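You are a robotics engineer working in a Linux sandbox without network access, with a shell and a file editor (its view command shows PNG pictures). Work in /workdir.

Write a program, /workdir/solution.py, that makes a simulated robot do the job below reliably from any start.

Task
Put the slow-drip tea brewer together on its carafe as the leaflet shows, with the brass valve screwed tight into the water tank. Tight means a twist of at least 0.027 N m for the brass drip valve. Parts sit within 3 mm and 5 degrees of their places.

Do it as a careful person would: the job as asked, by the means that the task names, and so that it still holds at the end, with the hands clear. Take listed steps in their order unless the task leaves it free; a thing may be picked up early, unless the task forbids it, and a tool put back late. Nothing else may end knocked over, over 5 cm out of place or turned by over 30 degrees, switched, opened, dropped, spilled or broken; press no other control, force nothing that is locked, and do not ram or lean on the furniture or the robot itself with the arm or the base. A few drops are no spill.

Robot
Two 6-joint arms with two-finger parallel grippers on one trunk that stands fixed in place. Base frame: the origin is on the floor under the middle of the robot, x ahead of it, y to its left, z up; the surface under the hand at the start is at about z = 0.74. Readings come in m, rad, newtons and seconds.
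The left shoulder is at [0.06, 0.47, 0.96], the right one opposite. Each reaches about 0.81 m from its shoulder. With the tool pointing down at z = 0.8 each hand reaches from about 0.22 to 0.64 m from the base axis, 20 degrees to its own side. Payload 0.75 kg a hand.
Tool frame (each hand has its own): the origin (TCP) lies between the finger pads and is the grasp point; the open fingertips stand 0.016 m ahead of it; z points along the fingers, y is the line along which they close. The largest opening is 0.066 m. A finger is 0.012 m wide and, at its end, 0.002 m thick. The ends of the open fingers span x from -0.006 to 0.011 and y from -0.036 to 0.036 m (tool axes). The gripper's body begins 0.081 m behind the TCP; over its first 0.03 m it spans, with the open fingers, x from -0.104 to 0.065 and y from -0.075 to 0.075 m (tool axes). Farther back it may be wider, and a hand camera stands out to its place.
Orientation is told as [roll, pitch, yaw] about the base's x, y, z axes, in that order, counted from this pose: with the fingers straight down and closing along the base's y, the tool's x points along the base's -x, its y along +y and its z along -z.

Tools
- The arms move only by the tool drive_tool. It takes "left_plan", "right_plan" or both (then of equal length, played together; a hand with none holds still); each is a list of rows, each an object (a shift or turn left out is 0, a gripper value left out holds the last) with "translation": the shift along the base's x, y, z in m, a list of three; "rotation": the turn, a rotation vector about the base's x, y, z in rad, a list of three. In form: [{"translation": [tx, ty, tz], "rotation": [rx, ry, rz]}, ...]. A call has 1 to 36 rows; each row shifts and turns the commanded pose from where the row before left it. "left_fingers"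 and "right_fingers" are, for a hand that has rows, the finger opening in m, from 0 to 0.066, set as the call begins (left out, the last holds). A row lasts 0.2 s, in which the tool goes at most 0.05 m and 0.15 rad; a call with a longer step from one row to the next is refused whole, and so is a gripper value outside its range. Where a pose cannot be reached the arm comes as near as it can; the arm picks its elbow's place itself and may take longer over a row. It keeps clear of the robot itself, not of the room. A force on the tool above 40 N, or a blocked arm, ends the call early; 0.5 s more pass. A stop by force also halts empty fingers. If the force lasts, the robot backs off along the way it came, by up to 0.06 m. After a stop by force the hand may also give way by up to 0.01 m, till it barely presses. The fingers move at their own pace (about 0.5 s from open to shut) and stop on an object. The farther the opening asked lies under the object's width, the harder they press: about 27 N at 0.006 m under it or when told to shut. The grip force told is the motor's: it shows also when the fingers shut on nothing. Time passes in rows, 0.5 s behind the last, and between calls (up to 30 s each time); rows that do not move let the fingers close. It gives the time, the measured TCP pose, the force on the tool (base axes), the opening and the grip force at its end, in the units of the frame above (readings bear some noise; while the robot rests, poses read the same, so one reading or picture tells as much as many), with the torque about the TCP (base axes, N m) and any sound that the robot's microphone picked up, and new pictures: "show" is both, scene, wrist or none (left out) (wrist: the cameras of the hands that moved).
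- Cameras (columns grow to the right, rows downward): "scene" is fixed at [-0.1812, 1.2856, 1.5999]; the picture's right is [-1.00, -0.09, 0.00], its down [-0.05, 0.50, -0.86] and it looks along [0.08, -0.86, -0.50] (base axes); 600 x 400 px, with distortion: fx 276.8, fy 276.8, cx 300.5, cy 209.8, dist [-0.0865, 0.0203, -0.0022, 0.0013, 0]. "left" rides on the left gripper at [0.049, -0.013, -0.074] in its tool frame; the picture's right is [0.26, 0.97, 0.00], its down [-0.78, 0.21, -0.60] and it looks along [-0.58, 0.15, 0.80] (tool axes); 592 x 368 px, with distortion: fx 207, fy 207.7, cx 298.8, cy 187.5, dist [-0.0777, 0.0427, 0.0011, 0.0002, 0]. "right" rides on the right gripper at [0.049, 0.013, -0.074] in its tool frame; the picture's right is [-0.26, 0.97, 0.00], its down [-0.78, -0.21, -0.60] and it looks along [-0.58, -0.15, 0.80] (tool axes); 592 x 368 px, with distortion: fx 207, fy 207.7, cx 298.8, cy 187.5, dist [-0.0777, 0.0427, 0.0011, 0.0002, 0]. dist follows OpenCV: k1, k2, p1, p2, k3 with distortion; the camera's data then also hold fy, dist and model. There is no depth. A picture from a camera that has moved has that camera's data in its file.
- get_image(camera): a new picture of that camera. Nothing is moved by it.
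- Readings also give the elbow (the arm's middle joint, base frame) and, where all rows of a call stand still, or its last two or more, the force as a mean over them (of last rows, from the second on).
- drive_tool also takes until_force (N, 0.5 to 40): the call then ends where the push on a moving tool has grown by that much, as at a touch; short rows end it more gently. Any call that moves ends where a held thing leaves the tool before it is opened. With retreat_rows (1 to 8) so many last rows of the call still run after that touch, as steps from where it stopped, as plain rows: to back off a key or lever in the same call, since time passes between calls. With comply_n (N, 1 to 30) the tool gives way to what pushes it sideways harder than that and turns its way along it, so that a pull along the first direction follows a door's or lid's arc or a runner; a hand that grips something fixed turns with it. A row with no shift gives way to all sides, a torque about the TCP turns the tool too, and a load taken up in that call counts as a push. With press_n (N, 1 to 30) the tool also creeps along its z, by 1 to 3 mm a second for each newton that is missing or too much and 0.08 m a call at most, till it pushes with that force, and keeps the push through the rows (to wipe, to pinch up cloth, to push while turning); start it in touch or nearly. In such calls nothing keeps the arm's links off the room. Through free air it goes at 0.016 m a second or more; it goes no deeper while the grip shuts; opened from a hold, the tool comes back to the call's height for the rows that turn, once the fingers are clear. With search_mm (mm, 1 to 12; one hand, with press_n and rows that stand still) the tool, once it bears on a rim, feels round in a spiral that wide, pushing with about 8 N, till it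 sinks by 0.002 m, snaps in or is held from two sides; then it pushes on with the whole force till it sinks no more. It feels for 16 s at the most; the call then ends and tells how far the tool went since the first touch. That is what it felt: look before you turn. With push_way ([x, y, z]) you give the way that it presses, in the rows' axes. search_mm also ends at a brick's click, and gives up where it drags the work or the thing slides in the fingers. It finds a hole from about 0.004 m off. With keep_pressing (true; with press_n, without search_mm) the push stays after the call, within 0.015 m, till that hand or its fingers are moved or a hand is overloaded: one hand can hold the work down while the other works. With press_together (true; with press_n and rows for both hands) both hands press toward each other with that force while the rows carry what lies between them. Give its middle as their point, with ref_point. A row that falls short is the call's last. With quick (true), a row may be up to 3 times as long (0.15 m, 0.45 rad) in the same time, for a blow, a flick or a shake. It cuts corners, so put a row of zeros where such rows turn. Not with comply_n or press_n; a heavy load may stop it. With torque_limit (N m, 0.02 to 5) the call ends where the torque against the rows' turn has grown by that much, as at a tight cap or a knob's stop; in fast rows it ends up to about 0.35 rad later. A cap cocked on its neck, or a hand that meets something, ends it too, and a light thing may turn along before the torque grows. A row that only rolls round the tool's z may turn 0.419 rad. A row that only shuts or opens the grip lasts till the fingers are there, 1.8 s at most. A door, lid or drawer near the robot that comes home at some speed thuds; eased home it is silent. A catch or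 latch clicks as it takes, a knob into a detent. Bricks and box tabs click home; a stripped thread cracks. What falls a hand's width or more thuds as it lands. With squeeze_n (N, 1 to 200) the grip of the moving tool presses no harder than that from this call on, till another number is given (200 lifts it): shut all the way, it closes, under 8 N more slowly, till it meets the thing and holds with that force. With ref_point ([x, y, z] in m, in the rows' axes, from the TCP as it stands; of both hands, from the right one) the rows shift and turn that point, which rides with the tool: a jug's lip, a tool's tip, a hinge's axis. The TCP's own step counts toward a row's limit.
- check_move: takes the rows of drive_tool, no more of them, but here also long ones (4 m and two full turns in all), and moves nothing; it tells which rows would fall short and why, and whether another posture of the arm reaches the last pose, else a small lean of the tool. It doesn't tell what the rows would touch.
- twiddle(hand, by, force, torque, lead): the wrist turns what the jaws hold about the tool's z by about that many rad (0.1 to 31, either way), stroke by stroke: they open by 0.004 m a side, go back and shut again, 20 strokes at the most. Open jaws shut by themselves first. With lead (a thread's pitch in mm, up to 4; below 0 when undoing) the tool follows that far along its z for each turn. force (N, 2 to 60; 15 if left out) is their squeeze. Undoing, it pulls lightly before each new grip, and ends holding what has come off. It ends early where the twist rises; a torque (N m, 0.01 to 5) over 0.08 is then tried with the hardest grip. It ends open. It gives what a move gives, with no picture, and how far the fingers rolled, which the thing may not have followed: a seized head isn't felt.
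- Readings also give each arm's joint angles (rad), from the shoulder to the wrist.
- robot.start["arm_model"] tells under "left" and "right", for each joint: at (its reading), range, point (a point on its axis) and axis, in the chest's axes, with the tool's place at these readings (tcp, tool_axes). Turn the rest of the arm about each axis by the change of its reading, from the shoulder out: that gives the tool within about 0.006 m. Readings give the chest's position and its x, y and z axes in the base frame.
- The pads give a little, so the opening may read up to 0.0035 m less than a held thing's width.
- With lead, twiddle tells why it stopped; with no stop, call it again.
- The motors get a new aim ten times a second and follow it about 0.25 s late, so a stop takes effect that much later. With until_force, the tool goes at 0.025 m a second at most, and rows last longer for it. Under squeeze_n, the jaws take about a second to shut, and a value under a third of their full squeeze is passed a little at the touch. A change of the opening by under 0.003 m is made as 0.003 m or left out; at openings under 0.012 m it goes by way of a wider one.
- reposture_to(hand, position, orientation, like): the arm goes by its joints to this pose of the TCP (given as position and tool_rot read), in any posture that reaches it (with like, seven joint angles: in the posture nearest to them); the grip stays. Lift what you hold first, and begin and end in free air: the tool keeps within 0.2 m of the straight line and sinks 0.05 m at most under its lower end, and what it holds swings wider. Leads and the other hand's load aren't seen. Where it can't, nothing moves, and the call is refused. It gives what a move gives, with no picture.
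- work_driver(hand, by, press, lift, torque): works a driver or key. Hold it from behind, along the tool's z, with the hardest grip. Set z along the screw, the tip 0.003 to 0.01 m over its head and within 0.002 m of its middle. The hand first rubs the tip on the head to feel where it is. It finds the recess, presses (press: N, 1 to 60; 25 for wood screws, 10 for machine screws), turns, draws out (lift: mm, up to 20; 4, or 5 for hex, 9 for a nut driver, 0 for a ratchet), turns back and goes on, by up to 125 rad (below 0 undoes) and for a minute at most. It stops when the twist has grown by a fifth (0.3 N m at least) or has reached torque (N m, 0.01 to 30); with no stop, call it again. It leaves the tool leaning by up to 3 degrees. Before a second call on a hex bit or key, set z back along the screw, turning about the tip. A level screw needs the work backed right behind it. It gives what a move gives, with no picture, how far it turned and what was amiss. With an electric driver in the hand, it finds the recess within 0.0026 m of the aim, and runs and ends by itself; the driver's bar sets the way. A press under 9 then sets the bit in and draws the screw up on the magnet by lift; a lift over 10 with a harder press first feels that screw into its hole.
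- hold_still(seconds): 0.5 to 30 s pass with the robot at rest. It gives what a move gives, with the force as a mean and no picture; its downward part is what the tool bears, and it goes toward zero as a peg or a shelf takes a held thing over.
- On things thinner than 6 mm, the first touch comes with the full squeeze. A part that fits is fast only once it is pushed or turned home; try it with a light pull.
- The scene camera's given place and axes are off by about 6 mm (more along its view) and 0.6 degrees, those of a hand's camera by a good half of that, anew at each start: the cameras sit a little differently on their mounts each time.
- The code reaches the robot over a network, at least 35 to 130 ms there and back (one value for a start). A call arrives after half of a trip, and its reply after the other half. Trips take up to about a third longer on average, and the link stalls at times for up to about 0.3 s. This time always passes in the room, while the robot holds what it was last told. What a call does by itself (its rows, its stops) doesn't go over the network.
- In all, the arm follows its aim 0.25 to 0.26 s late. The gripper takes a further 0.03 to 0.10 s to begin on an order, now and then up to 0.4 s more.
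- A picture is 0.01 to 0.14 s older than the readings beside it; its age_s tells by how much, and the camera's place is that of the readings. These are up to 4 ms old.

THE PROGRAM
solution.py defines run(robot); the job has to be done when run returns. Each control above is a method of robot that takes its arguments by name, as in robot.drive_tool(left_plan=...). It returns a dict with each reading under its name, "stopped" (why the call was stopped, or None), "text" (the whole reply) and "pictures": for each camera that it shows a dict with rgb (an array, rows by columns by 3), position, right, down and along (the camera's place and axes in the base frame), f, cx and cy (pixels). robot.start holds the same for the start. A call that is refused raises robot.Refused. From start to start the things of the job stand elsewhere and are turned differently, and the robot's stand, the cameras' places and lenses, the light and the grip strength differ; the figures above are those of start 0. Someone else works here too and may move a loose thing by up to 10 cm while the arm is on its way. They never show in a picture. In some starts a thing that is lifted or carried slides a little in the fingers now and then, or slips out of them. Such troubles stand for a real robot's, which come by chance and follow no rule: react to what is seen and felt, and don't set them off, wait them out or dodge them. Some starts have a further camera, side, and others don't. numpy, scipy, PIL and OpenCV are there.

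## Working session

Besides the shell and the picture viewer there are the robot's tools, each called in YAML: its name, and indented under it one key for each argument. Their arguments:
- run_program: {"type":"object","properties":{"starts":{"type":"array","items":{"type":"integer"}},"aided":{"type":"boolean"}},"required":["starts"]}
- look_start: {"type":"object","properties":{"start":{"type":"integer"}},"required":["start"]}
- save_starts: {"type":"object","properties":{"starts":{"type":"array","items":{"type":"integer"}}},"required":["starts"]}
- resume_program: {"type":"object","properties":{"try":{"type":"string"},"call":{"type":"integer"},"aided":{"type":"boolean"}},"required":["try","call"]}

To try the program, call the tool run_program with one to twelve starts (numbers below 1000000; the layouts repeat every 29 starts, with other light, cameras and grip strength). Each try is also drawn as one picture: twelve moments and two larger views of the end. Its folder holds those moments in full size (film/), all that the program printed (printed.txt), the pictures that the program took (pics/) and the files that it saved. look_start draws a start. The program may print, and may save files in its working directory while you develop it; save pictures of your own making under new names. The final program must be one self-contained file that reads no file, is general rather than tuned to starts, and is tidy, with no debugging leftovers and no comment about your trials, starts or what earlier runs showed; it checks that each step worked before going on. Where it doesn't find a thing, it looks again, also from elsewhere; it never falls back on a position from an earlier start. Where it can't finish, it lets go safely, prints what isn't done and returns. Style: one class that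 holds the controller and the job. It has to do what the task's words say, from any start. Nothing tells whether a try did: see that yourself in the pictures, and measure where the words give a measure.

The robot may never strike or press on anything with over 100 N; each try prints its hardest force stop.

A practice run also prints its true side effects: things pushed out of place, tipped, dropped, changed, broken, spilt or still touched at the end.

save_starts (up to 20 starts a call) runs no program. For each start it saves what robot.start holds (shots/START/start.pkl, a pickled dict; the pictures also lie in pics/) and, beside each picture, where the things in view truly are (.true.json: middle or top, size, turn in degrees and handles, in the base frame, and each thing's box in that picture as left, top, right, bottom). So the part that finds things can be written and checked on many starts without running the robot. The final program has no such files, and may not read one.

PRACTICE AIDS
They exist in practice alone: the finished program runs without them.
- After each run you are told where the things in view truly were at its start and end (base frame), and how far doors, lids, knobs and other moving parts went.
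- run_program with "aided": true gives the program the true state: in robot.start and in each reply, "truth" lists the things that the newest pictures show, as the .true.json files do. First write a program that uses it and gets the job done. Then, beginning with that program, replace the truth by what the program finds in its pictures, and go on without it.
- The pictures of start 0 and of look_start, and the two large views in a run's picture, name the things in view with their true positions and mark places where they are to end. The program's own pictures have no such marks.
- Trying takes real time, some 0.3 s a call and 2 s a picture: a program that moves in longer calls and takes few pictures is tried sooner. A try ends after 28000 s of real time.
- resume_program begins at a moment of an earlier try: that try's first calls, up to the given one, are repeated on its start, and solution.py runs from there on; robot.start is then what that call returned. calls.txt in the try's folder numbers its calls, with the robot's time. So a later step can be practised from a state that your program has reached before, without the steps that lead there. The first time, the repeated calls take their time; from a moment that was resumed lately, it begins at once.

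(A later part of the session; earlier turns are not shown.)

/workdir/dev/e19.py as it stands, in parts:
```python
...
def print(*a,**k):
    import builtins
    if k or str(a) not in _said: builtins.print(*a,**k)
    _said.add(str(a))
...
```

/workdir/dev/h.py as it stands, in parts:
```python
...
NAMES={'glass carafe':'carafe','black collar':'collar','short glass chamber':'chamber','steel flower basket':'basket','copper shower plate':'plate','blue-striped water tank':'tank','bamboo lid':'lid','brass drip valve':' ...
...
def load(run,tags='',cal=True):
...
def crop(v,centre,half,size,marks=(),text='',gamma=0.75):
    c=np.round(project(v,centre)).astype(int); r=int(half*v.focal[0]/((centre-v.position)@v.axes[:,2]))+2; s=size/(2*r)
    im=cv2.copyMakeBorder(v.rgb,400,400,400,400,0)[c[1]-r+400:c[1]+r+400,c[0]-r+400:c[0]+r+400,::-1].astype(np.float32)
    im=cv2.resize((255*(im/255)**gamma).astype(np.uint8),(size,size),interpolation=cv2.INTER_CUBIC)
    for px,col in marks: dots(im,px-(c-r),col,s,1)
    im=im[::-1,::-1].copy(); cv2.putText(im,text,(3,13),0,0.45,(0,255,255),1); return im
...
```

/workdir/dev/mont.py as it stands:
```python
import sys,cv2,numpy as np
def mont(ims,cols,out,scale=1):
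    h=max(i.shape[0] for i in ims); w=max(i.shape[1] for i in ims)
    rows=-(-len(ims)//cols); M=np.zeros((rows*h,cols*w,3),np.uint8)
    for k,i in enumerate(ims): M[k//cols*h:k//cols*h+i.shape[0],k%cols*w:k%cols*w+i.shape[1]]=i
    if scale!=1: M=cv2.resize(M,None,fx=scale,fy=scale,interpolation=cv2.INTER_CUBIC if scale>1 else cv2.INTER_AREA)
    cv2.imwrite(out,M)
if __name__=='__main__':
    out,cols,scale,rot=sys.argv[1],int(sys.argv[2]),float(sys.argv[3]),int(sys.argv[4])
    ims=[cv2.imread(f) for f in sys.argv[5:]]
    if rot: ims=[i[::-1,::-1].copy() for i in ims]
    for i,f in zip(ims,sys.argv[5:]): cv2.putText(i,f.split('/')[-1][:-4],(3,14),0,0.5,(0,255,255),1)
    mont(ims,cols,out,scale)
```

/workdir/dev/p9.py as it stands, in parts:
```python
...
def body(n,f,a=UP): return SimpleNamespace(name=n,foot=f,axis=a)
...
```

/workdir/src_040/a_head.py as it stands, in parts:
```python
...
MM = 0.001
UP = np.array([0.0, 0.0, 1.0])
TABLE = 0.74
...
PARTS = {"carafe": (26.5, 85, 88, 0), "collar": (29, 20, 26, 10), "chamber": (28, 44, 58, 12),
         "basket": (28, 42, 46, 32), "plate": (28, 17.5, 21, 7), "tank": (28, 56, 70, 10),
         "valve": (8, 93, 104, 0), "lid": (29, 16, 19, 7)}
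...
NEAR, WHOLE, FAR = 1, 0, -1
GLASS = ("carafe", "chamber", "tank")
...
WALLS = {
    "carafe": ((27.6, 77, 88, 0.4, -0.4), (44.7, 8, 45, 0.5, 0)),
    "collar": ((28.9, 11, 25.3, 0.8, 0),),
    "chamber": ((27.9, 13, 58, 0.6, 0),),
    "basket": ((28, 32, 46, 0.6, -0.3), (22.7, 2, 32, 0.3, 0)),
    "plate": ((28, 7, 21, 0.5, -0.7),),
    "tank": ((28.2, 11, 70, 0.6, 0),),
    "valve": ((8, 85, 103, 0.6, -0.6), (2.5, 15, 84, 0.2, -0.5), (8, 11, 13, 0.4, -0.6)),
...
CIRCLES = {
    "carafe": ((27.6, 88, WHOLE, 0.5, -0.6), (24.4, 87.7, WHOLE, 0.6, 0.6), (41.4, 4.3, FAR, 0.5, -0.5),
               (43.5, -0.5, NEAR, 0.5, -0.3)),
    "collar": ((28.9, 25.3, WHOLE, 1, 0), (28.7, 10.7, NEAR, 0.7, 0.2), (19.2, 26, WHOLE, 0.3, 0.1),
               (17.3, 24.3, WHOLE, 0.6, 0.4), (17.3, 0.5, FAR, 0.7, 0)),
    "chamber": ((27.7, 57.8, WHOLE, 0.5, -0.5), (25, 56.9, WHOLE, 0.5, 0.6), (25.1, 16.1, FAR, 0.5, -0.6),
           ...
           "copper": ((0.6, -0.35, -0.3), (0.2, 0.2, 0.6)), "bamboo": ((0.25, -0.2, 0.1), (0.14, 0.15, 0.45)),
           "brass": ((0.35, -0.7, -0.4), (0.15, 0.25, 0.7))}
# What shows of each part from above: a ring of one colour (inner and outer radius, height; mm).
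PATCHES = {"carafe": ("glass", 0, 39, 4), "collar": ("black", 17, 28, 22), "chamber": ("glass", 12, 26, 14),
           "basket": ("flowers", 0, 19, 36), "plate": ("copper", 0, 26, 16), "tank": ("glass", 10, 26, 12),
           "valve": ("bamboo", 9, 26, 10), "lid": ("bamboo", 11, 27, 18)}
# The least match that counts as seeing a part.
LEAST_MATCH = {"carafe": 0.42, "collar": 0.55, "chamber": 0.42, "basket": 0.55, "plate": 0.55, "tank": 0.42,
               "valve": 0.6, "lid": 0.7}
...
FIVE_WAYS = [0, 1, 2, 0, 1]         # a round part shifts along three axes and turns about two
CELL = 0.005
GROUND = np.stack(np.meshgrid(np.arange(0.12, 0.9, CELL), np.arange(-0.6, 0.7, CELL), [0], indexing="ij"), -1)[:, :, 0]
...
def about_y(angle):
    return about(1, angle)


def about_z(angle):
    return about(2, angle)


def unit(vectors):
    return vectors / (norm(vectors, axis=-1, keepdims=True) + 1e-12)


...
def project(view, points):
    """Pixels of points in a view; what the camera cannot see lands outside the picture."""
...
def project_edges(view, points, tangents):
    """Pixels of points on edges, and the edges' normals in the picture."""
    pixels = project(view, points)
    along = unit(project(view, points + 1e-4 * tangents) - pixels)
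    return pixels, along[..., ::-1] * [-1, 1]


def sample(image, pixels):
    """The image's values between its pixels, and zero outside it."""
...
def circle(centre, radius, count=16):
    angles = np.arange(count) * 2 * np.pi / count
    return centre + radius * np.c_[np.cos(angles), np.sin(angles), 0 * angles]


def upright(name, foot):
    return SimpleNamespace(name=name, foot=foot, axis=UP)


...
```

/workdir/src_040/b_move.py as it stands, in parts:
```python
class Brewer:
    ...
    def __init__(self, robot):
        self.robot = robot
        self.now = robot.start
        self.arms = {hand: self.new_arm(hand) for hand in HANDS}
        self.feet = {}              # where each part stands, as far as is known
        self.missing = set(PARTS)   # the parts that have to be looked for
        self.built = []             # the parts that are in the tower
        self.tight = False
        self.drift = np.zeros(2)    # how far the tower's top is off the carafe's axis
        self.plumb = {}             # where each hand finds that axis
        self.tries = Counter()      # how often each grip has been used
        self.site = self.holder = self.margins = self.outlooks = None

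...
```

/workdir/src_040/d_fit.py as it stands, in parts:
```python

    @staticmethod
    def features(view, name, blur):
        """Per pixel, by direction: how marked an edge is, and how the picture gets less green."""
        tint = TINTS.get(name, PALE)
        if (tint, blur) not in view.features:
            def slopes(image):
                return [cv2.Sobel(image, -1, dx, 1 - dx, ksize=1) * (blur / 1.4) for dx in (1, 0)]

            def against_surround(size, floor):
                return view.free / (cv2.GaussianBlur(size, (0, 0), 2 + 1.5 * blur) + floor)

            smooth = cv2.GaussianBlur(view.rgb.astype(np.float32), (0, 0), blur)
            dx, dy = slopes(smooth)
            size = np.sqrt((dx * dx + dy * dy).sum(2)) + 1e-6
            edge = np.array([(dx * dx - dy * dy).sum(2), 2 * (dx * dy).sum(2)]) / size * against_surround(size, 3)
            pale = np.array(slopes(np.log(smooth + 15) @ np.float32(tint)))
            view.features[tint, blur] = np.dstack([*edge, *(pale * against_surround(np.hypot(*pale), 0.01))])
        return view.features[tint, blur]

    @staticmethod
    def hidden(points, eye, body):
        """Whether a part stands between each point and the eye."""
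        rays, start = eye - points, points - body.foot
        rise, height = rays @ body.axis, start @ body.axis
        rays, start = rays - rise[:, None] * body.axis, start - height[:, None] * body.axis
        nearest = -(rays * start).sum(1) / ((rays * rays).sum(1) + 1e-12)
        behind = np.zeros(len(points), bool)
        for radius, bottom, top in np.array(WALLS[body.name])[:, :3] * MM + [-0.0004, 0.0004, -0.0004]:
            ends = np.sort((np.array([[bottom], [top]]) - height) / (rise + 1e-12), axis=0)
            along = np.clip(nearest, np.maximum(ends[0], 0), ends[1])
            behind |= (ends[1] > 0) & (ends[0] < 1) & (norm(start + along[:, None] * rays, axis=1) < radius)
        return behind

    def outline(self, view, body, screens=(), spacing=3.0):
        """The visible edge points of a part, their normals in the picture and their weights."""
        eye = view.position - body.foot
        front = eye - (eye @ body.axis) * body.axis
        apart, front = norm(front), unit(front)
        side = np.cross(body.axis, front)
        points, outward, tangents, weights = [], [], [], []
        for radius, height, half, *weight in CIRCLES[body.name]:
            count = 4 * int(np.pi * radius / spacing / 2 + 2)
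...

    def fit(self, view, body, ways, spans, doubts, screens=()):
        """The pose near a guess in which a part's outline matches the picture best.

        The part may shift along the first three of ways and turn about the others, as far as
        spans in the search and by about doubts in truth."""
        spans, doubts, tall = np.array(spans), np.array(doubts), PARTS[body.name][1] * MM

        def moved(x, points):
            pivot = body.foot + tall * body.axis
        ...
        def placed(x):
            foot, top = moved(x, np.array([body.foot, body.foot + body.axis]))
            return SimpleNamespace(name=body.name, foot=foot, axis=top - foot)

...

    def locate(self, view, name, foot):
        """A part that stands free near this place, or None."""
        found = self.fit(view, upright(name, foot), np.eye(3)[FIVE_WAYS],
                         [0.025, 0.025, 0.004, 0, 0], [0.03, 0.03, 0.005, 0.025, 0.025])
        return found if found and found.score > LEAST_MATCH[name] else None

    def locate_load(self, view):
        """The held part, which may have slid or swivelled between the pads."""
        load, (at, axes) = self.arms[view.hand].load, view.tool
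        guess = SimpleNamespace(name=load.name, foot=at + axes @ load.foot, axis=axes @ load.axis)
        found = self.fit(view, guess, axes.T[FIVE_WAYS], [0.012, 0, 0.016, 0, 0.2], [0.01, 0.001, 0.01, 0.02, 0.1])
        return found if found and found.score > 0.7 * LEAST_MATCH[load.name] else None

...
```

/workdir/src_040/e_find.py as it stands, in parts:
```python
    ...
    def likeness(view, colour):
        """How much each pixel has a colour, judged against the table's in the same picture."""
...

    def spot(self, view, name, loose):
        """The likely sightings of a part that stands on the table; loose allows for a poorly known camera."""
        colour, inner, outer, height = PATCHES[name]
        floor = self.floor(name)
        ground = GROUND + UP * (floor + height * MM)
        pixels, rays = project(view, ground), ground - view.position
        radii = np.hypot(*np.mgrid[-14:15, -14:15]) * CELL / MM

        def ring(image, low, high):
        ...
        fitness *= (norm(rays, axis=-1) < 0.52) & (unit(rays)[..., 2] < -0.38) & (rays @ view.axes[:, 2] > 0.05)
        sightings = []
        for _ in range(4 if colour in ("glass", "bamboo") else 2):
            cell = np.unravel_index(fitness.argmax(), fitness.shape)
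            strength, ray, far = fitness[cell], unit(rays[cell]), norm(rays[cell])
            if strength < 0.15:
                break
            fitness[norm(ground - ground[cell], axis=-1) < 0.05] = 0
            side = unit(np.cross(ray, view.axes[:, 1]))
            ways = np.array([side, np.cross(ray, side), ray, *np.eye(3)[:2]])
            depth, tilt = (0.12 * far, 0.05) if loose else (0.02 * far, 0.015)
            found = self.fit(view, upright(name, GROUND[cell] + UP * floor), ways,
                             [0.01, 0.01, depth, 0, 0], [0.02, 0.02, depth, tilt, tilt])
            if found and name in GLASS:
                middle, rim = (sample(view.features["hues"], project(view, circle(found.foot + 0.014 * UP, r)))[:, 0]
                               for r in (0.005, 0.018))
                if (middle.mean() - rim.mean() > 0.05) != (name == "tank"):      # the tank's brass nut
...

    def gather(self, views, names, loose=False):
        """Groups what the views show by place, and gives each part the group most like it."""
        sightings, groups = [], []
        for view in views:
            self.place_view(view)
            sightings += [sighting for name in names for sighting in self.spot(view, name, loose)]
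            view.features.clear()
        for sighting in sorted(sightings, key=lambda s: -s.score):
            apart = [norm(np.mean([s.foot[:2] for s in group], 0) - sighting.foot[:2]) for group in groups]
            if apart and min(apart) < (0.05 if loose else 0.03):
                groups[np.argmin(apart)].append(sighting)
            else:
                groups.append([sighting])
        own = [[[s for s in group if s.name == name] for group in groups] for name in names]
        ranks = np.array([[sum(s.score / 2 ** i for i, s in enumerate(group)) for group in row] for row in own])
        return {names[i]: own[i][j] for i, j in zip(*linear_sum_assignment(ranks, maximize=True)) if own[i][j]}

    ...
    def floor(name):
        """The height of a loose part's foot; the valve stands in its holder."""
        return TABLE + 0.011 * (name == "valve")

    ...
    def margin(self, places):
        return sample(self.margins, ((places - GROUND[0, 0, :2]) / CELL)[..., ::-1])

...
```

```bash
cd /workdir && python - <<'E'
import re
def edit(p,*pairs):
    s=open(p).read()
    for a,b in pairs:
        assert s.count(a)>=1,(p,a)
        s=s.replace(a,b)
    open(p,'w').write(s)
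def between(p,a,b,new):
    s=open(p).read(); i=s.index(a); j=s.index(b,i) if b else len(s); open(p,'w').write(s[:i]+new+s[j:])

edit('src/a_head.py',
('''def upright(name, foot):
    return SimpleNamespace(name=name, foot=foot, axis=UP)
''','''def posed(name, foot, axis=UP):
    return SimpleNamespace(name=name, foot=foot, axis=axis)


def slanted(yaw, tilt):
    """The axis of a part that has toppled toward yaw."""
    return about_z(yaw) @ about_y(tilt) @ UP
'''),
('''           "brass": ((0.35, -0.7, -0.4), (0.15, 0.25, 0.7))}''','''           "brass": ((0.3, -0.6, -0.3), (0.15, 0.25, 0.7)), "steel": ((0.15, 0.09, 0), (0.04, 0.04, 0.45))}'''),
('''# The least match that''','''# The same for parts that can topple, with the patch's distance from the foot, and the
# ways in which they then rest: the tilt, and the foot's height above the table (mm).
TOPPLED_PATCHES = {"chamber": ("glass", 0, 24, 30, 32), "basket": ("steel", 0, 21, 27, 26),
                   "tank": ("glass", 0, 26, 32, 36), "valve": ("brass", 0, 6, 9, 93)}
RESTS = {"chamber": ((0.75, 10.5), (1.57, 28)), "basket": ((1.41, 22.4),),
         "tank": ((0.84, 14), (1.57, 28)), "valve": ((1.57, 8),)}
# The least match that'''),
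('''        self.missing = set(PARTS)''','''        self.toppled = {}           # the axes of those that do not stand upright
        self.missing = set(PARTS)'''))
edit('src/d_fit.py',('upright(','posed('),
('''            return SimpleNamespace(name=body.name, foot=foot, axis=top - foot)''','''            return posed(body.name, foot, top - foot)'''),
('''guess = SimpleNamespace(name=load.name, foot=at + axes @ load.foot, axis=axes @ load.axis)''','''guess = posed(load.name, at + axes @ load.foot, axes @ load.axis)'''))
edit('src/e_find.py',('upright(','posed('))
between('src/e_find.py','    def spot(self','            side = unit(','''    def blobs(self, view, colour, inner, outer, height):
        """The likeliest places where a ring of this colour (mm) lies at this height, with table around it."""
        ground = GROUND + UP * height
        pixels, rays = project(view, ground), ground - view.position
        radii = np.hypot(*np.mgrid[-14:15, -14:15]) * CELL / MM

        def ring(image, low, high):
            kernel = np.float32((radii >= low) & (radii <= high))
            return cv2.filter2D(sample(image, pixels), -1, kernel / kernel.sum())

        same, around = self.likeness(view, colour), ring(view.free, outer + 8, outer + 22) + 0.1
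        fitness = ring(same, inner, outer) - ring(same, outer + 8, outer + 22) / around
        fitness *= ring(self.likeness(view, "table"), outer + 10, outer + 26) > 0.25 * around
        fitness *= (norm(rays, axis=-1) < 0.52) & (unit(rays)[..., 2] < -0.38) & (rays @ view.axes[:, 2] > 0.05)
        places = []
        while fitness.max() > 0.15 and len(places) < (2 if colour in ("black", "flowers", "copper") else 4):
            places.append(ground[np.unravel_index(fitness.argmax(), fitness.shape)])
            fitness[norm(ground - places[-1], axis=-1) < 0.05] = 0
        return places

    def spot(self, view, name, loose):
        """The likely sightings of a part that stands on the table; loose allows for a poorly known camera."""
        *patch, height = PATCHES[name]
        sightings = []
        for place in self.blobs(view, *patch, self.floor(name) + height * MM):
            ray, far = unit(place - view.position), norm(place - view.position)
''')
edit('src/e_find.py',('posed(name, GROUND[cell] + UP * floor)','posed(name, place - UP * height * MM)'),
('''    def gather(self''','''    def spot_toppled(self, view, name, others):
        """The likely sightings of a part that has toppled, apart from the places of others."""
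        *patch, height, along = TOPPLED_PATCHES[name]
        sightings = []
        for place in self.blobs(view, *patch, TABLE + height * MM):
            if self.margin(place[:2]) > 0 and all(norm(place[:2] - foot[:2]) > 0.03 for foot in others):
                fits = []
                for tilt, lift in RESTS[name]:
                    for yaw in np.arange(10) * np.pi / 5:
                        axis = slanted(yaw, tilt)
                        foot = np.r_[(place - axis * along * MM)[:2], TABLE + lift * MM]
                        fits.append(self.locate(view, posed(name, foot, axis), 0.012))
                fits = [found for found in fits if found and found.shown > 0.75]
                sightings += sorted(fits, key=lambda found: found.score)[-1:]
        return sightings

    def gather(self'''))
between('src/d_fit.py','    def locate(self','    def locate_load','''    def locate(self, view, guess, span=0.025):
        """A part that rests about as guessed, or None."""
        if guess.axis[2] == 1:
            found = self.fit(view, guess, np.eye(3)[FIVE_WAYS], [span, span, 0.004, 0, 0], [0.03, 0.03, 0.005, 0.025, 0.025])
        else:
            found = self.fit(view, guess, np.eye(3)[[0, 1, 2, 2]], [span, span, 0, 0.35], [0.03, 0.03, 0.004, 0.3])
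        return found if found and found.score > LEAST_MATCH[guess.name] else None

''')
E
cd dev && cat > q14.py <<'E'
from h import *
from multiprocessing import Pool
for k in LEAST_MATCH: LEAST_MATCH[k]=0
def go(a):
    run,tag=a; b,V=load(run,tag); b.margin=lambda p:1; out=[]; ims=[]
    for v in V:
        for n in 'tank','chamber','basket','valve':
            t=v.raw.get(n)
            if not t or t['centre'][2]<0.7: continue
            c=np.array(t['centre'])
            if norm(c-v.position)>0.42 or sample(v.free,project(v,circle(c,0.04))).min()<0.5: continue
            others=[np.array(x['centre']) for m,x in v.raw.items() if m!=n and m in NAMES.values()]
            t0=time.time(); S=b.spot_toppled(v,n,others); dt=time.time()-t0
            U=[s for s in b.spot(v,n,False) if norm(s.foot[:2]-c[:2])<0.06]
            mid=lambda s:s.foot+s.axis*PARTS[n][2]*MM/2
            near=[s for s in S if norm(mid(s)-c)<0.04]; far=[s.score for s in S if norm(mid(s)-c)>=0.04]
            s=max(near,key=lambda s:s.score) if near else None
            out.append((run[-2:],n,t['tilt'],t['yaw'],'%.2f'%s.score if s else None,s and int(np.degrees(np.arccos(s.axis[2]))),s and int(np.degrees(np.arctan2(s.axis[1],s.axis[0]))),s and ((mid(s)-c)*1e3).round().astype(int).tolist(),'up %.2f'%max([u.score for u in U]+[0]),'far %.2f'%max(far+[0]),'%.0fs'%dt))
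            if s and t['tilt']>30: ims.append(crop(v,c,0.065,150,[(project(v,b.outline(v,s)[0]),(0,0,255))],text=f'{run[-2:]} {t["tilt"]} {s.score:.2f}'))
        v.features.clear()
    return out,ims
if __name__=='__main__':
    cv2.setNumThreads(1)
    with Pool(2) as p: R=p.map(go,[('041_start%d'%i,'^lying') for i in (20,21,23,26,22,25)]+[('039_start9','^search basket'),('039_start12','^search tank')],1)
    pickle.dump(R,open('/tmp/q14.pkl','wb'))
    import itertools
    rows=sorted(sum([r[0] for r in R],[]),key=lambda r:(r[1],r[2],r[0]))
    for k,g in itertools.groupby(rows,lambda r:r[:4]):
        print(*k,'|',' | '.join('%s t%s y%s e%s %s %s'%(r[4],r[5],r[6],r[7] and int(norm(r[7])),r[8][3:],r[9][4:]) for r in list(g)[:5]))
    print([r[-1] for r in rows[::10]])
E
OMP_NUM_THREADS=1 timeout 570 python q14.py
```

```text
Traceback (most recent call last):
  File "<stdin>", line 11, in <module>
  File "<stdin>", line 5, in edit
AssertionError: ('src/a_head.py', '        self.missing = set(PARTS)')
multiprocessing.pool.RemoteTraceback: 
"""
Traceback (most recent call last):
  File "/workdir/dev/q14.py", line 13, in go
    t0=time.time(); S=b.spot_toppled(v,n,others); dt=time.time()-t0
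                      ^^^^^^^^^^^^^^
AttributeError: 'Brewer' object has no attribute 'spot_toppled'
"""

The above exception was the direct cause of the following exception:

Traceback (most recent call last):
  File "/workdir/dev/q14.py", line 24, in <module>
    with Pool(2) as p: R=p.map(go,[('041_start%d'%i,'^lying') for i in (20,21,23,26,22,25)]+[('039_start9','^search basket'),('039_start12','^search tank')],1)
                         ~~~~~^^^^^^^^^^^^^^^^^^^^^^^^^^^^^^^^^^^^^^^^^^^^^^^^^^^^^^^^^^^^^^^^^^^^^^^^^^^^^^^^^^^^^^^^^^^^^^^^^^^^^^^^^^^^^^^^^^^^^^^^^^^^^^^^^
AttributeError: 'Brewer' object has no attribute 'spot_toppled'
```

```bash
cd /workdir && grep -n "missing" src/a_head.py | cat -A | head; diff -rq src src_040; ls -la src; mkdir -p /workdir/dev && cat > dev/ed.py <<'E'
import os
os.chdir('/workdir')
def edit(p,*pairs):
    s=open(p).read()
    for a,b in pairs:
        assert s.count(a)>=1,(p,a)
        s=s.replace(a,b)
    open(p,'w').write(s)
def between(p,a,b,new):
    s=open(p).read(); i=s.index(a); j=s.index(b,i) if b else len(s); open(p,'w').write(s[:i]+new+s[j:])
E
sed -n '/^class Brewer/,$p' src/a_head.py
```

```text
Files src/g_job.py and src_040/g_job.py differ
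total 84
drwxr-xr-x  2 agent agent  4096 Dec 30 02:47 .
drwxr-xr-x 10 agent agent  4096 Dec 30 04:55 ..
-rw-r--r--  1 agent agent 11754 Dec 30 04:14 a_head.py
-rw-r--r--  1 agent agent  8135 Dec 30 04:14 b_move.py
-rw-r--r--  1 agent agent  3855 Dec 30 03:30 c_see.py
-rw-r--r--  1 agent agent  9928 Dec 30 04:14 d_fit.py
-rw-r--r--  1 agent agent 11585 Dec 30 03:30 e_find.py
-rw-r--r--  1 agent agent 10894 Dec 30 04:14 f_plan.py
-rw-r--r--  1 agent agent 15535 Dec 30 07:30 g_job.py
```

```bash
cd /workdir/dev && python - <<'E'
from ed import *
edit('src/a_head.py',
('''def upright(name, foot):
    return SimpleNamespace(name=name, foot=foot, axis=UP)
''','''def posed(name, foot, axis=UP):
    return SimpleNamespace(name=name, foot=foot, axis=axis)


def slanted(yaw, tilt):
    """The axis of a part that has toppled toward yaw."""
    return about_z(yaw) @ about_y(tilt) @ UP
'''),
('''           "brass": ((0.35, -0.7, -0.4), (0.15, 0.25, 0.7))}''','''           "brass": ((0.3, -0.6, -0.3), (0.15, 0.25, 0.7)), "steel": ((0.15, 0.09, 0), (0.04, 0.04, 0.45))}'''),
('''# The least match that''','''# The same for parts that can topple, with the patch's distance from the foot, and the
# ways in which they then rest: the tilt, and the foot's height above the table (mm).
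TOPPLED_PATCHES = {"chamber": ("glass", 0, 24, 30, 32), "basket": ("steel", 0, 21, 27, 26),
                   "tank": ("glass", 0, 26, 32, 36), "valve": ("brass", 0, 6, 9, 93)}
RESTS = {"chamber": ((0.75, 10.5), (1.57, 28)), "basket": ((1.41, 22.4),),
         "tank": ((0.84, 14), (1.57, 28)), "valve": ((1.57, 8),)}
# The least match that'''))
edit('src/b_move.py',
('''        self.missing = set(PARTS)''','''        self.toppled = {}           # the axes of those that do not stand upright
        self.missing = set(PARTS)'''))
edit('src/d_fit.py',('upright(','posed('),
('''            return SimpleNamespace(name=body.name, foot=foot, axis=top - foot)''','''            return posed(body.name, foot, top - foot)'''),
('''guess = SimpleNamespace(name=load.name, foot=at + axes @ load.foot, axis=axes @ load.axis)''','''guess = posed(load.name, at + axes @ load.foot, axes @ load.axis)'''))
edit('src/e_find.py',('upright(','posed('))
between('src/e_find.py','    def spot(self','            side = unit(','''    def blobs(self, view, colour, inner, outer, height):
        """The likeliest places where a ring of this colour (mm) lies at this height, with table around it."""
        ground = GROUND + UP * height
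        pixels, rays = project(view, ground), ground - view.position
        radii = np.hypot(*np.mgrid[-14:15, -14:15]) * CELL / MM

        def ring(image, low, high):
            kernel = np.float32((radii >= low) & (radii <= high))
            return cv2.filter2D(sample(image, pixels), -1, kernel / kernel.sum())

        same, around = self.likeness(view, colour), ring(view.free, outer + 8, outer + 22) + 0.1
        fitness = ring(same, inner, outer) - ring(same, outer + 8, outer + 22) / around
        fitness *= ring(self.likeness(view, "table"), outer + 10, outer + 26) > 0.25 * around
        fitness *= (norm(rays, axis=-1) < 0.52) & (unit(rays)[..., 2] < -0.38) & (rays @ view.axes[:, 2] > 0.05)
        places = []
        while fitness.max() > 0.15 and len(places) < (2 if colour in ("black", "flowers", "copper") else 4):
            places.append(ground[np.unravel_index(fitness.argmax(), fitness.shape)])
            fitness[norm(ground - places[-1], axis=-1) < 0.05] = 0
        return places

    def spot(self, view, name, loose):
        """The likely sightings of a part that stands on the table; loose allows for a poorly known camera."""
        *patch, height = PATCHES[name]
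        sightings = []
        for place in self.blobs(view, *patch, self.floor(name) + height * MM):
            ray, far = unit(place - view.position), norm(place - view.position)
''')
edit('src/e_find.py',('posed(name, GROUND[cell] + UP * floor)','posed(name, place - UP * height * MM)'),
('''    def gather(self''','''    def spot_toppled(self, view, name, others):
        """The likely sightings of a part that has toppled, apart from the places of others."""
        *patch, height, along = TOPPLED_PATCHES[name]
        sightings = []
        for place in self.blobs(view, *patch, TABLE + height * MM):
            if self.margin(place[:2]) > 0 and all(norm(place[:2] - foot[:2]) > 0.03 for foot in others):
                fits = []
                for tilt, lift in RESTS[name]:
                    for yaw in np.arange(10) * np.pi / 5:
                        axis = slanted(yaw, tilt)
                        foot = np.r_[(place - axis * along * MM)[:2], TABLE + lift * MM]
                        fits.append(self.locate(view, posed(name, foot, axis), 0.012))
                fits = [found for found in fits if found and found.shown > 0.75]
                sightings += sorted(fits, key=lambda found: found.score)[-1:]
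        return sightings

    def gather(self'''))
between('src/d_fit.py','    def locate(self','    def locate_load','''    def locate(self, view, guess, span=0.025):
        """A part that rests about as guessed, or None."""
        if guess.axis[2] == 1:
            found = self.fit(view, guess, np.eye(3)[FIVE_WAYS], [span, span, 0.004, 0, 0], [0.03, 0.03, 0.005, 0.025, 0.025])
        else:
            found = self.fit(view, guess, np.eye(3)[[0, 1, 2, 2]], [span, span, 0, 0.35], [0.03, 0.03, 0.004, 0.3])
        return found if found and found.score > LEAST_MATCH[guess.name] else None

''')
E
OMP_NUM_THREADS=1 timeout 570 python q14.py
```

```text
12 basket 0 -147.0 | None tNone yNone eNone 0.00 0.51
22 basket 0 12.0 | None tNone yNone eNone 0.96 0.41
t9 basket 0 -65.0 | None tNone yNone eNone 0.91 0.00 | None tNone yNone eNone 0.99 0.49
20 basket 81 -3.0 | 0.46 t80 y-78 e4 0.00 0.00 | 0.42 t80 y-70 e11 0.00 0.52 | 0.58 t80 y-76 e3 0.00 0.32 | 0.46 t80 y-78 e3 0.00 0.18 | 0.42 t80 y-76 e2 0.00 0.18
21 basket 81 7.0 | 0.32 t80 y-103 e23 0.00 0.40 | 0.39 t80 y91 e9 0.00 0.44 | 0.33 t80 y-33 e24 0.00 0.41
23 basket 81 -3.0 | 0.33 t80 y122 e20 0.00 0.41 | 0.38 t80 y-134 e30 0.00 0.51 | 0.52 t80 y50 e5 0.00 0.00 | 0.54 t80 y51 e2 0.00 0.38
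25 basket 81 57.0 | 0.55 t80 y-91 e3 0.00 0.11 | 0.52 t80 y-96 e7 0.00 0.28 | 0.57 t80 y-94 e5 0.00 0.38
26 basket 81 -145.0 | 0.35 t80 y-132 e13 0.00 0.61 | 0.53 t80 y-55 e6 0.00 0.36 | 0.29 t80 y42 e3 0.00 0.46 | 0.42 t80 y-50 e6 0.00 0.72 | 0.46 t80 y-53 e6 0.00 0.37
t9 basket 81 -91.0 | 0.35 t80 y-102 e5 0.00 0.00 | 0.37 t80 y-81 e19 0.00 0.00 | 0.42 t80 y-99 e3 0.00 0.21 | 0.60 t80 y-6 e2 0.00 0.00 | 0.37 t80 y85 e3 0.00 0.00
12 chamber 0 -171.0 | None tNone yNone eNone 0.26 0.31
20 chamber 0 -107.0 | 0.31 t42 y162 e10 0.76 0.29 | 0.42 t42 y176 e12 0.99 0.44 | 0.38 t42 y117 e7 0.82 0.26 | 0.34 t42 y-77 e12 0.87 0.30
21 chamber 0 -144.0 | 0.37 t89 y-18 e6 0.72 0.00 | 0.42 t89 y-23 e4 0.84 0.35 | 0.39 t42 y13 e9 0.91 0.00 | 0.40 t42 y15 e15 0.53 0.00
22 chamber 0 -123.0 | 0.35 t42 y60 e15 0.68 0.27 | 0.46 t42 y132 e9 0.94 0.00
25 chamber 0 -95.0 | 0.39 t89 y-46 e7 0.69 0.39 | 0.40 t89 y30 e14 0.85 0.00 | 0.31 t89 y-31 e19 0.94 0.00 | 0.31 t89 y84 e11 0.83 0.25 | 0.46 t89 y36 e9 0.67 0.26
23 chamber 43 -49.0 | 0.81 t42 y43 e1 0.21 0.46 | 0.51 t42 y45 e1 0.28 0.29 | 0.44 t42 y43 e1 0.19 0.37
26 chamber 43 150.0 | 0.24 t42 y74 e6 0.18 0.16 | 0.51 t42 y75 e5 0.21 0.21 | 0.60 t42 y77 e6 0.20 0.33 | 0.30 t42 y75 e5 0.18 0.30
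23 tank 0 74.0 | 0.44 t48 y117 e17 0.64 0.00 | 0.48 t89 y48 e13 0.67 0.26
25 tank 0 40.0 | 0.35 t48 y-160 e28 0.83 0.22
t9 tank 0 -6.0 | 0.49 t89 y-56 e3 0.75 0.29 | 0.46 t48 y161 e18 0.82 0.00 | 0.33 t48 y110 e17 0.56 0.00
20 tank 48 83.0 | 0.43 t48 y-110 e19 0.00 0.39 | 0.68 t48 y62 e1 0.00 0.19
26 tank 48 164.0 | 0.38 t48 y118 e20 0.19 0.24 | 0.42 t48 y-121 e7 0.00 0.15 | 0.51 t48 y-120 e4 0.23 0.41 | 0.27 t48 y47 e33 0.00 0.15
21 tank 49 71.0 | 0.37 t48 y-49 e5 0.27 0.00 | 0.52 t48 y-51 e3 0.00 0.37 | 0.46 t48 y-52 e2 0.00 0.00 | 0.38 t48 y61 e23 0.00 0.00
22 tank 49 110.0 | 0.80 t48 y131 e7 0.24 0.30 | 0.70 t48 y132 e5 0.19 0.23 | 0.56 t48 y128 e4 0.00 0.33 | 0.59 t48 y131 e6 0.00 0.24 | 0.40 t48 y139 e12 0.00 0.00
12 tank 90 0.0 | 0.30 t48 y-113 e15 0.00 0.27 | 0.30 t48 y175 e24 0.00 0.22 | 0.57 t89 y89 e5 0.00 0.42 | 0.32 t48 y-23 e25 0.00 0.36 | 0.41 t89 y93 e2 0.00 0.24
t9 valve 0 -122.0 | None tNone yNone eNone 0.96 0.52 | None tNone yNone eNone 0.92 0.52 | None tNone yNone eNone 1.16 0.68 | None tNone yNone eNone 0.94 0.47 | None tNone yNone eNone 1.21 0.66
20 valve 90 -18.0 | 1.13 t89 y72 e2 0.00 0.27
21 valve 90 15.0 | 0.44 t89 y103 e11 0.00 0.00 | 0.61 t89 y-75 e9 0.13 0.00 | 1.04 t89 y-74 e8 0.15 0.43 | 1.01 t89 y-74 e8 0.00 0.00
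22 valve 90 -39.0 | 0.87 t89 y51 e4 0.00 0.00 | 0.89 t89 y51 e4 0.00 0.00 | 1.04 t89 y51 e3 0.00 0.00 | 0.63 t89 y52 e5 0.07 0.00
23 valve 90 -26.0 | 0.77 t89 y64 e2 0.00 0.00 | 0.83 t89 y64 e1 0.00 0.00 | 1.03 t89 y64 e3 0.00 0.00 | 0.62 t89 y64 e1 0.00 0.00
25 valve 90 -2.0 | 0.99 t89 y87 e5 0.00 0.00 | 1.03 t89 y87 e4 0.00 0.42
['1s', '1s', '1s', '1s', '1s', '1s', '2s', '3s', '2s', '1s', '1s']
```

```bash
cd /workdir/dev && python - <<'E'
from ed import *
edit('src/a_head.py',
('"chamber": ((27.9, 13, 58, 0.6, 0),),','"chamber": ((27.9, 12.5, 58, 0.6, 0), (15, 0, 13.5, 0, 0)),'),
('"tank": ((28.2, 11, 70, 0.6, 0),),','"tank": ((28.2, 10.5, 70, 0.6, 0), (19, 0, 11.5, 0, 0)),'),
('(22.7, 2, 32, 0.3, 0)','(22.7, 1, 33, 0.3, 0)'))
between('src/d_fit.py','    def outline(self','    def fit(self','''    @staticmethod
    def edges(view, body, circles, spacing):
        """Points on a part's circles and on the flanks of its walls: (points, outward, tangents, weights)."""
        eye = view.position - body.foot
        front = eye - (eye @ body.axis) * body.axis
        apart, front = norm(front), unit(front)
        side = np.cross(body.axis, front)
        rows = []
        for radius, height, half, *weight in circles:
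            count = 4 * int(np.pi * radius / spacing / 2 + 2)
            angle = (np.arange(count)[:, None] + 0.5) * 2 * np.pi / count
            angle = angle[half * (np.cos(angle[:, 0]) - radius * MM / apart) >= 0]
            out = np.cos(angle) * front + np.sin(angle) * side
            rows.append((radius * out + height * body.axis, out, np.cross(body.axis, out), weight + 0 * angle))
        for radius, bottom, top, *weight in WALLS[body.name]:
            cosine = radius * MM / apart
            heights = np.arange(bottom + 1, top, spacing * max(1, norm(eye) / apart))[:, None]
            for sign in (1, -1) if cosine < 0.95 else ():
                out = cosine * front + sign * np.sqrt(1 - cosine ** 2) * side + 0 * heights
                rows.append((radius * out + heights * body.axis, out, body.axis + 0 * heights, weight + 0 * heights))
        points, *rest = (np.vstack(column) for column in zip(*rows))
        return body.foot + points * MM, *rest

    def upright_edges(self, view, body, spacing):
        """The edges that show of a part from above."""
        points, _, tangents, _ = edges = self.edges(view, body, CIRCLES[body.name], spacing)
        if body.name in GLASS:
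            return edges
        height, radius = (points - body.foot) @ body.axis, norm(np.cross(points - body.foot, body.axis), axis=1)
        inside = (radius < 0.026) & (body.name != "valve") & (abs(tangents @ body.axis) < 0.5)
        shown = inside | ~self.hidden(points, view.position, body)
        for bore, lip, *_ in np.array(CIRCLES[body.name]) * MM:
            rays = view.position - points
            at_lip = points + rays * ((lip - height) / (rays @ body.axis))[:, None]
            shown &= ~inside | (lip < height + MM) | (norm(np.cross(at_lip - body.foot, body.axis), axis=1) < bore)
        return [column[shown] for column in edges]

    def toppled_edges(self, view, body, spacing):
        """The edges that show of a part from its side: its silhouette, and fainter ones within that."""
        circles = [(radius, end, WHOLE, 0.2, 0) for radius, *ends, _, _ in WALLS[body.name] for end in ends]
        circles += [row for row in CIRCLES[body.name] if row[4] == 0 and body.name in GLASS]
        points, _, tangents, weights = self.edges(view, body, circles, spacing)
        rays = unit(points - view.position)
        across = unit(np.cross(rays, tangents))
        plus, minus = (self.hidden(points + 0.15 * rays + way * across, view.position, body) for way in (0.002, -0.002))
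        weights[plus != minus] = 0.2, -0.8
        shown = (plus != minus) | (body.name in GLASS) | ~self.hidden(points, view.position, body)
        return [column[shown] for column in (points, across * np.where(plus, -1, 1)[:, None], tangents, weights)]

    def outline(self, view, body, screens=(), spacing=3.0):
        """The visible edge points of a part, their normals in the picture and their weights."""
        edges = self.upright_edges if body.axis[2] > 0.85 else self.toppled_edges
        points, outward, tangents, weights = edges(view, body, spacing)
        shown = weights.any(1)
        for screen in screens:
            if screen.name not in GLASS:
                shown &= ~self.hidden(points + 0.003 * unit(screen.foot - points), view.position, screen)
        pixels, normals = project_edges(view, points, tangents)
        normals *= np.sign(((project(view, points + 1e-4 * outward) - pixels) * normals).sum(1))[:, None]
        x, y = normals.T
        weights = np.c_[x * x - y * y, 2 * x * y, x, y] * weights[:, [0, 0, 1, 1]]
        return points[shown], normals[shown], weights[shown]

''')
E
cat >> q14.py <<'E'
    ims=sum([r[1] for r in R],[]); mont(ims[:63],9,'/workdir/pics/m.png')
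E
OMP_NUM_THREADS=1 timeout 570 python q14.py | sed 's/None tNone yNone eNone/-/g'
```

```text
12 basket 0 -147.0 | - 0.00 0.51
22 basket 0 12.0 | - 0.96 0.67
t9 basket 0 -65.0 | - 0.91 0.00 | - 0.99 0.31
20 basket 81 -3.0 | 0.42 t80 y-152 e22 0.00 0.00 | 0.45 t80 y-118 e23 0.00 0.60 | 0.40 t80 y69 e10 0.00 0.51 | 0.36 t80 y22 e14 0.00 0.45 | 0.52 t80 y-156 e16 0.00 0.28
21 basket 81 7.0 | 0.37 t80 y-126 e24 0.00 0.58 | 0.42 t80 y1 e27 0.00 0.59 | 0.43 t80 y1 e23 0.00 0.77
23 basket 81 -3.0 | 0.37 t80 y161 e17 0.00 0.69 | 0.40 t80 y-42 e18 0.00 0.42 | 0.66 t80 y49 e8 0.00 0.00 | 0.42 t80 y-122 e9 0.00 0.60
25 basket 81 57.0 | 0.43 t80 y-87 e8 0.00 0.37 | 0.51 t80 y-95 e9 0.00 0.39 | 0.43 t80 y-96 e9 0.00 0.40
26 basket 81 -145.0 | 0.48 t80 y34 e24 0.00 0.61 | 0.42 t80 y-53 e31 0.00 0.55 | 0.36 t80 y-63 e30 0.00 0.67 | 0.39 t80 y38 e17 0.00 0.60 | 0.36 t80 y-48 e24 0.00 0.59
t9 basket 81 -91.0 | 0.51 t80 y-19 e17 0.00 0.00 | 0.54 t80 y-11 e16 0.00 0.00 | 0.45 t80 y2 e11 0.00 0.44 | 0.35 t80 y-15 e10 0.00 0.00 | 0.40 t80 y-2 e15 0.00 0.00
12 chamber 0 -171.0 | - 0.26 0.53
20 chamber 0 -107.0 | 0.44 t42 y154 e13 0.76 0.42 | 0.61 t42 y156 e18 0.99 0.70 | 0.42 t42 y132 e18 0.83 0.64 | 0.38 t42 y-79 e21 0.87 0.60
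21 chamber 0 -144.0 | 0.39 t89 y146 e32 0.72 0.00 | 0.42 t42 y163 e31 0.84 0.57 | 0.54 t42 y163 e22 0.91 0.00 | 0.36 t42 y-157 e9 0.53 0.00
22 chamber 0 -123.0 | 0.40 t42 y-90 e20 0.68 0.48 | 0.47 t42 y178 e8 0.94 0.00
25 chamber 0 -95.0 | 0.39 t42 y120 e20 0.69 0.41 | 0.38 t42 y-157 e24 0.85 0.00 | 0.42 t42 y128 e15 0.94 0.00 | 0.40 t42 y98 e16 0.83 0.45 | 0.48 t42 y-143 e23 0.67 0.34
23 chamber 43 -49.0 | 0.73 t42 y42 e2 0.20 0.68 | 0.55 t42 y47 e5 0.28 0.39 | 0.34 t42 y45 e10 0.19 0.43
26 chamber 43 150.0 | 0.36 t42 y59 e11 0.18 0.25 | 0.59 t42 y71 e8 0.21 0.37 | 0.38 t42 y94 e10 0.20 0.76 | 0.32 t89 y169 e16 0.18 0.48
23 tank 0 74.0 | 0.30 t48 y128 e5 0.64 0.00 | 0.36 t89 y46 e8 0.67 0.31
25 tank 0 40.0 | 0.43 t48 y-169 e27 0.83 0.38
t9 tank 0 -6.0 | 0.44 t89 y-54 e15 0.75 0.28 | 0.41 t48 y150 e18 0.81 0.00 | 0.35 t48 y138 e26 0.56 0.00
20 tank 48 83.0 | 0.51 t48 y60 e4 0.00 0.00 | 0.83 t48 y62 e2 0.00 0.37
26 tank 48 164.0 | 0.42 t48 y111 e16 0.19 0.28 | 0.45 t48 y-111 e6 0.00 0.22 | 0.49 t48 y-115 e7 0.23 0.61 | 0.66 t48 y-119 e5 0.00 0.24
21 tank 49 71.0 | 0.45 t48 y-40 e5 0.27 0.00 | 0.67 t48 y-49 e3 0.00 0.48 | 0.66 t48 y-53 e4 0.00 0.00 | 0.39 t48 y-53 e3 0.00 0.00
22 tank 49 110.0 | 0.73 t48 y119 e5 0.24 0.38 | 0.65 t48 y120 e6 0.19 0.00 | 0.67 t48 y116 e7 0.00 0.45 | 0.51 t48 y134 e4 0.00 0.32 | 0.45 t48 y-154 e22 0.00 0.00
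12 tank 90 0.0 | 0.50 t48 y-113 e6 0.00 0.35 | 0.46 t48 y-168 e20 0.00 0.35 | 0.75 t89 y90 e6 0.00 0.63 | 0.42 t48 y-82 e13 0.00 0.44 | 0.61 t89 y89 e7 0.00 0.39
t9 valve 0 -122.0 | - 0.96 0.62 | - 0.92 0.63 | - 1.16 0.86 | - 0.94 0.61 | - 1.21 0.62
20 valve 90 -18.0 | 1.20 t89 y72 e2 0.00 0.24
21 valve 90 15.0 | 0.46 t89 y102 e11 0.00 0.00 | 0.63 t89 y-75 e9 0.13 0.00 | 1.10 t89 y-74 e7 0.15 0.38 | 0.97 t89 y-74 e9 0.00 0.00
22 valve 90 -39.0 | 1.01 t89 y50 e4 0.00 0.00 | 1.00 t89 y51 e3 0.00 0.00 | 1.12 t89 y51 e3 0.00 0.00 | 0.63 t89 y53 e6 0.07 0.00
23 valve 90 -26.0 | 0.85 t89 y63 e2 0.00 0.00 | 0.97 t89 y64 e2 0.00 0.00 | 1.13 t89 y64 e3 0.00 0.00 | 0.64 t89 y66 e2 0.00 0.00
25 valve 90 -2.0 | 1.05 t89 y87 e5 0.00 0.00 | 1.14 t89 y88 e4 0.00 0.43
['1s', '2s', '1s', '1s', '1s', '2s', '3s', '4s', '2s', '1s', '1s']
```

View /workdir/pics/m.png

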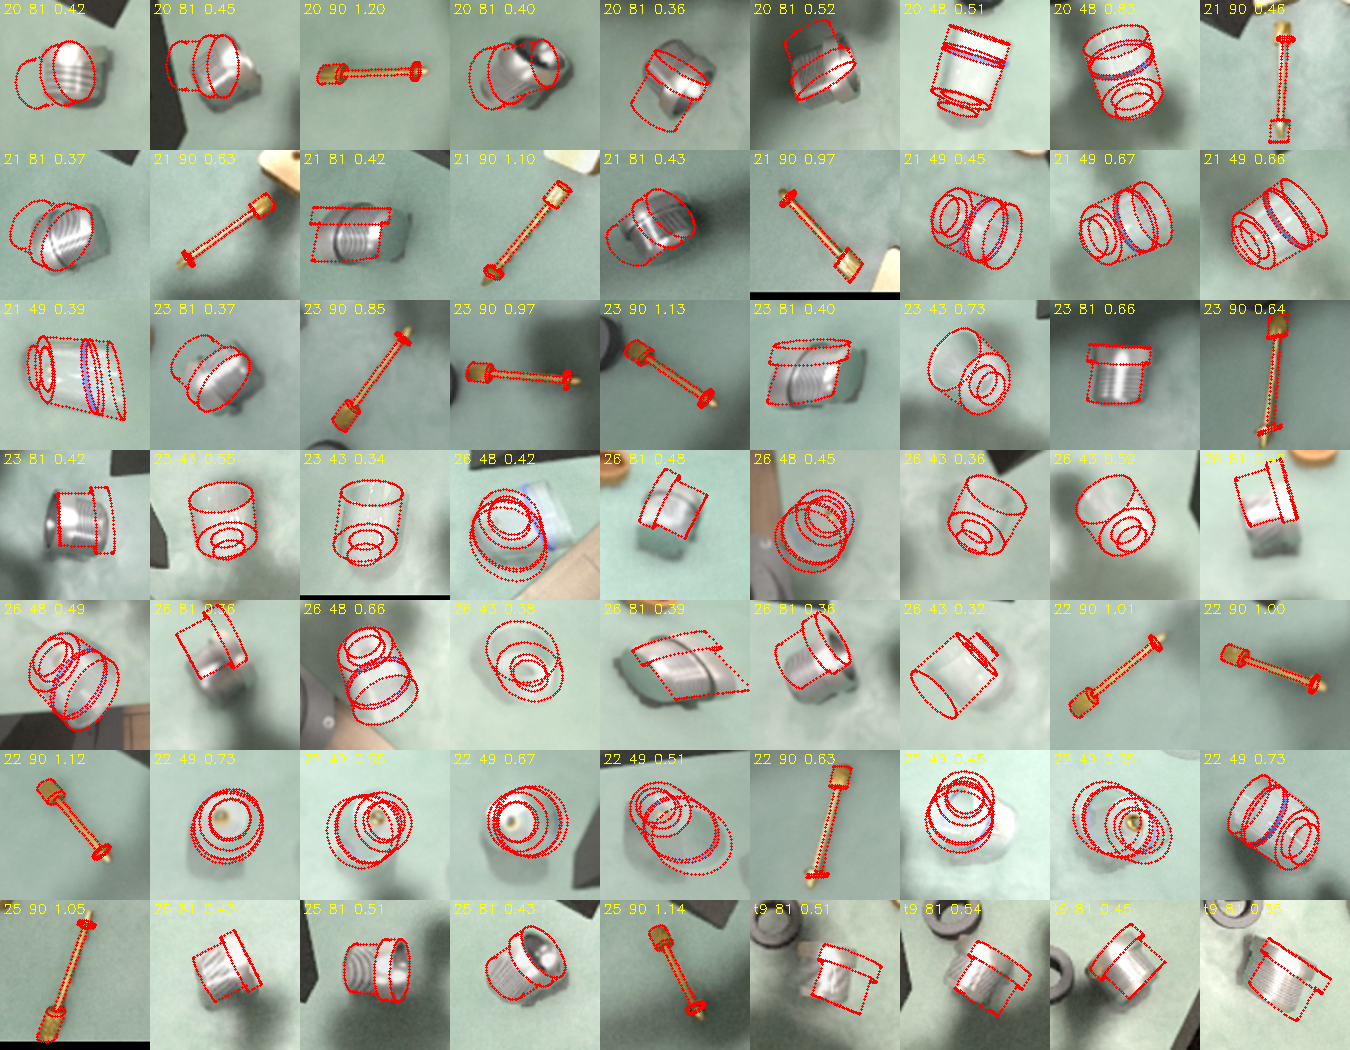

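```bash
cd /workdir/dev && cat > q15.py <<'E'
from h import *
ims=[]
for run,n in [('041_start20','basket'),('041_start21','basket'),('041_start26','basket'),('041_start26','chamber'),('041_start23','chamber'),('041_start26','tank')]:
    b,V=load(run,'^lying')
    vs=[v for v in V if n in v.raw and sample(v.free,project(v,circle(np.array(v.raw[n]['centre']),0.03))).min()>0.5]
    vs.sort(key=lambda v:norm(v.position-v.raw[n]['centre']))
    for v in vs[:4]:
        c=np.array(v.raw[n]['centre']); ims.append(crop(v,c,0.06,150)); b.likeness(v,'table'); H=v.features['hues']
        v.rgb=np.repeat(np.clip(60+600*(H[...,0]+H[...,1]),0,255)[...,None],3,2).astype(np.uint8); ims.append(crop(v,c,0.06,150,gamma=1))
mont(ims,8,'/workdir/pics/m.png')
E
timeout 300 python q15.py
```

```text
(no output)
```

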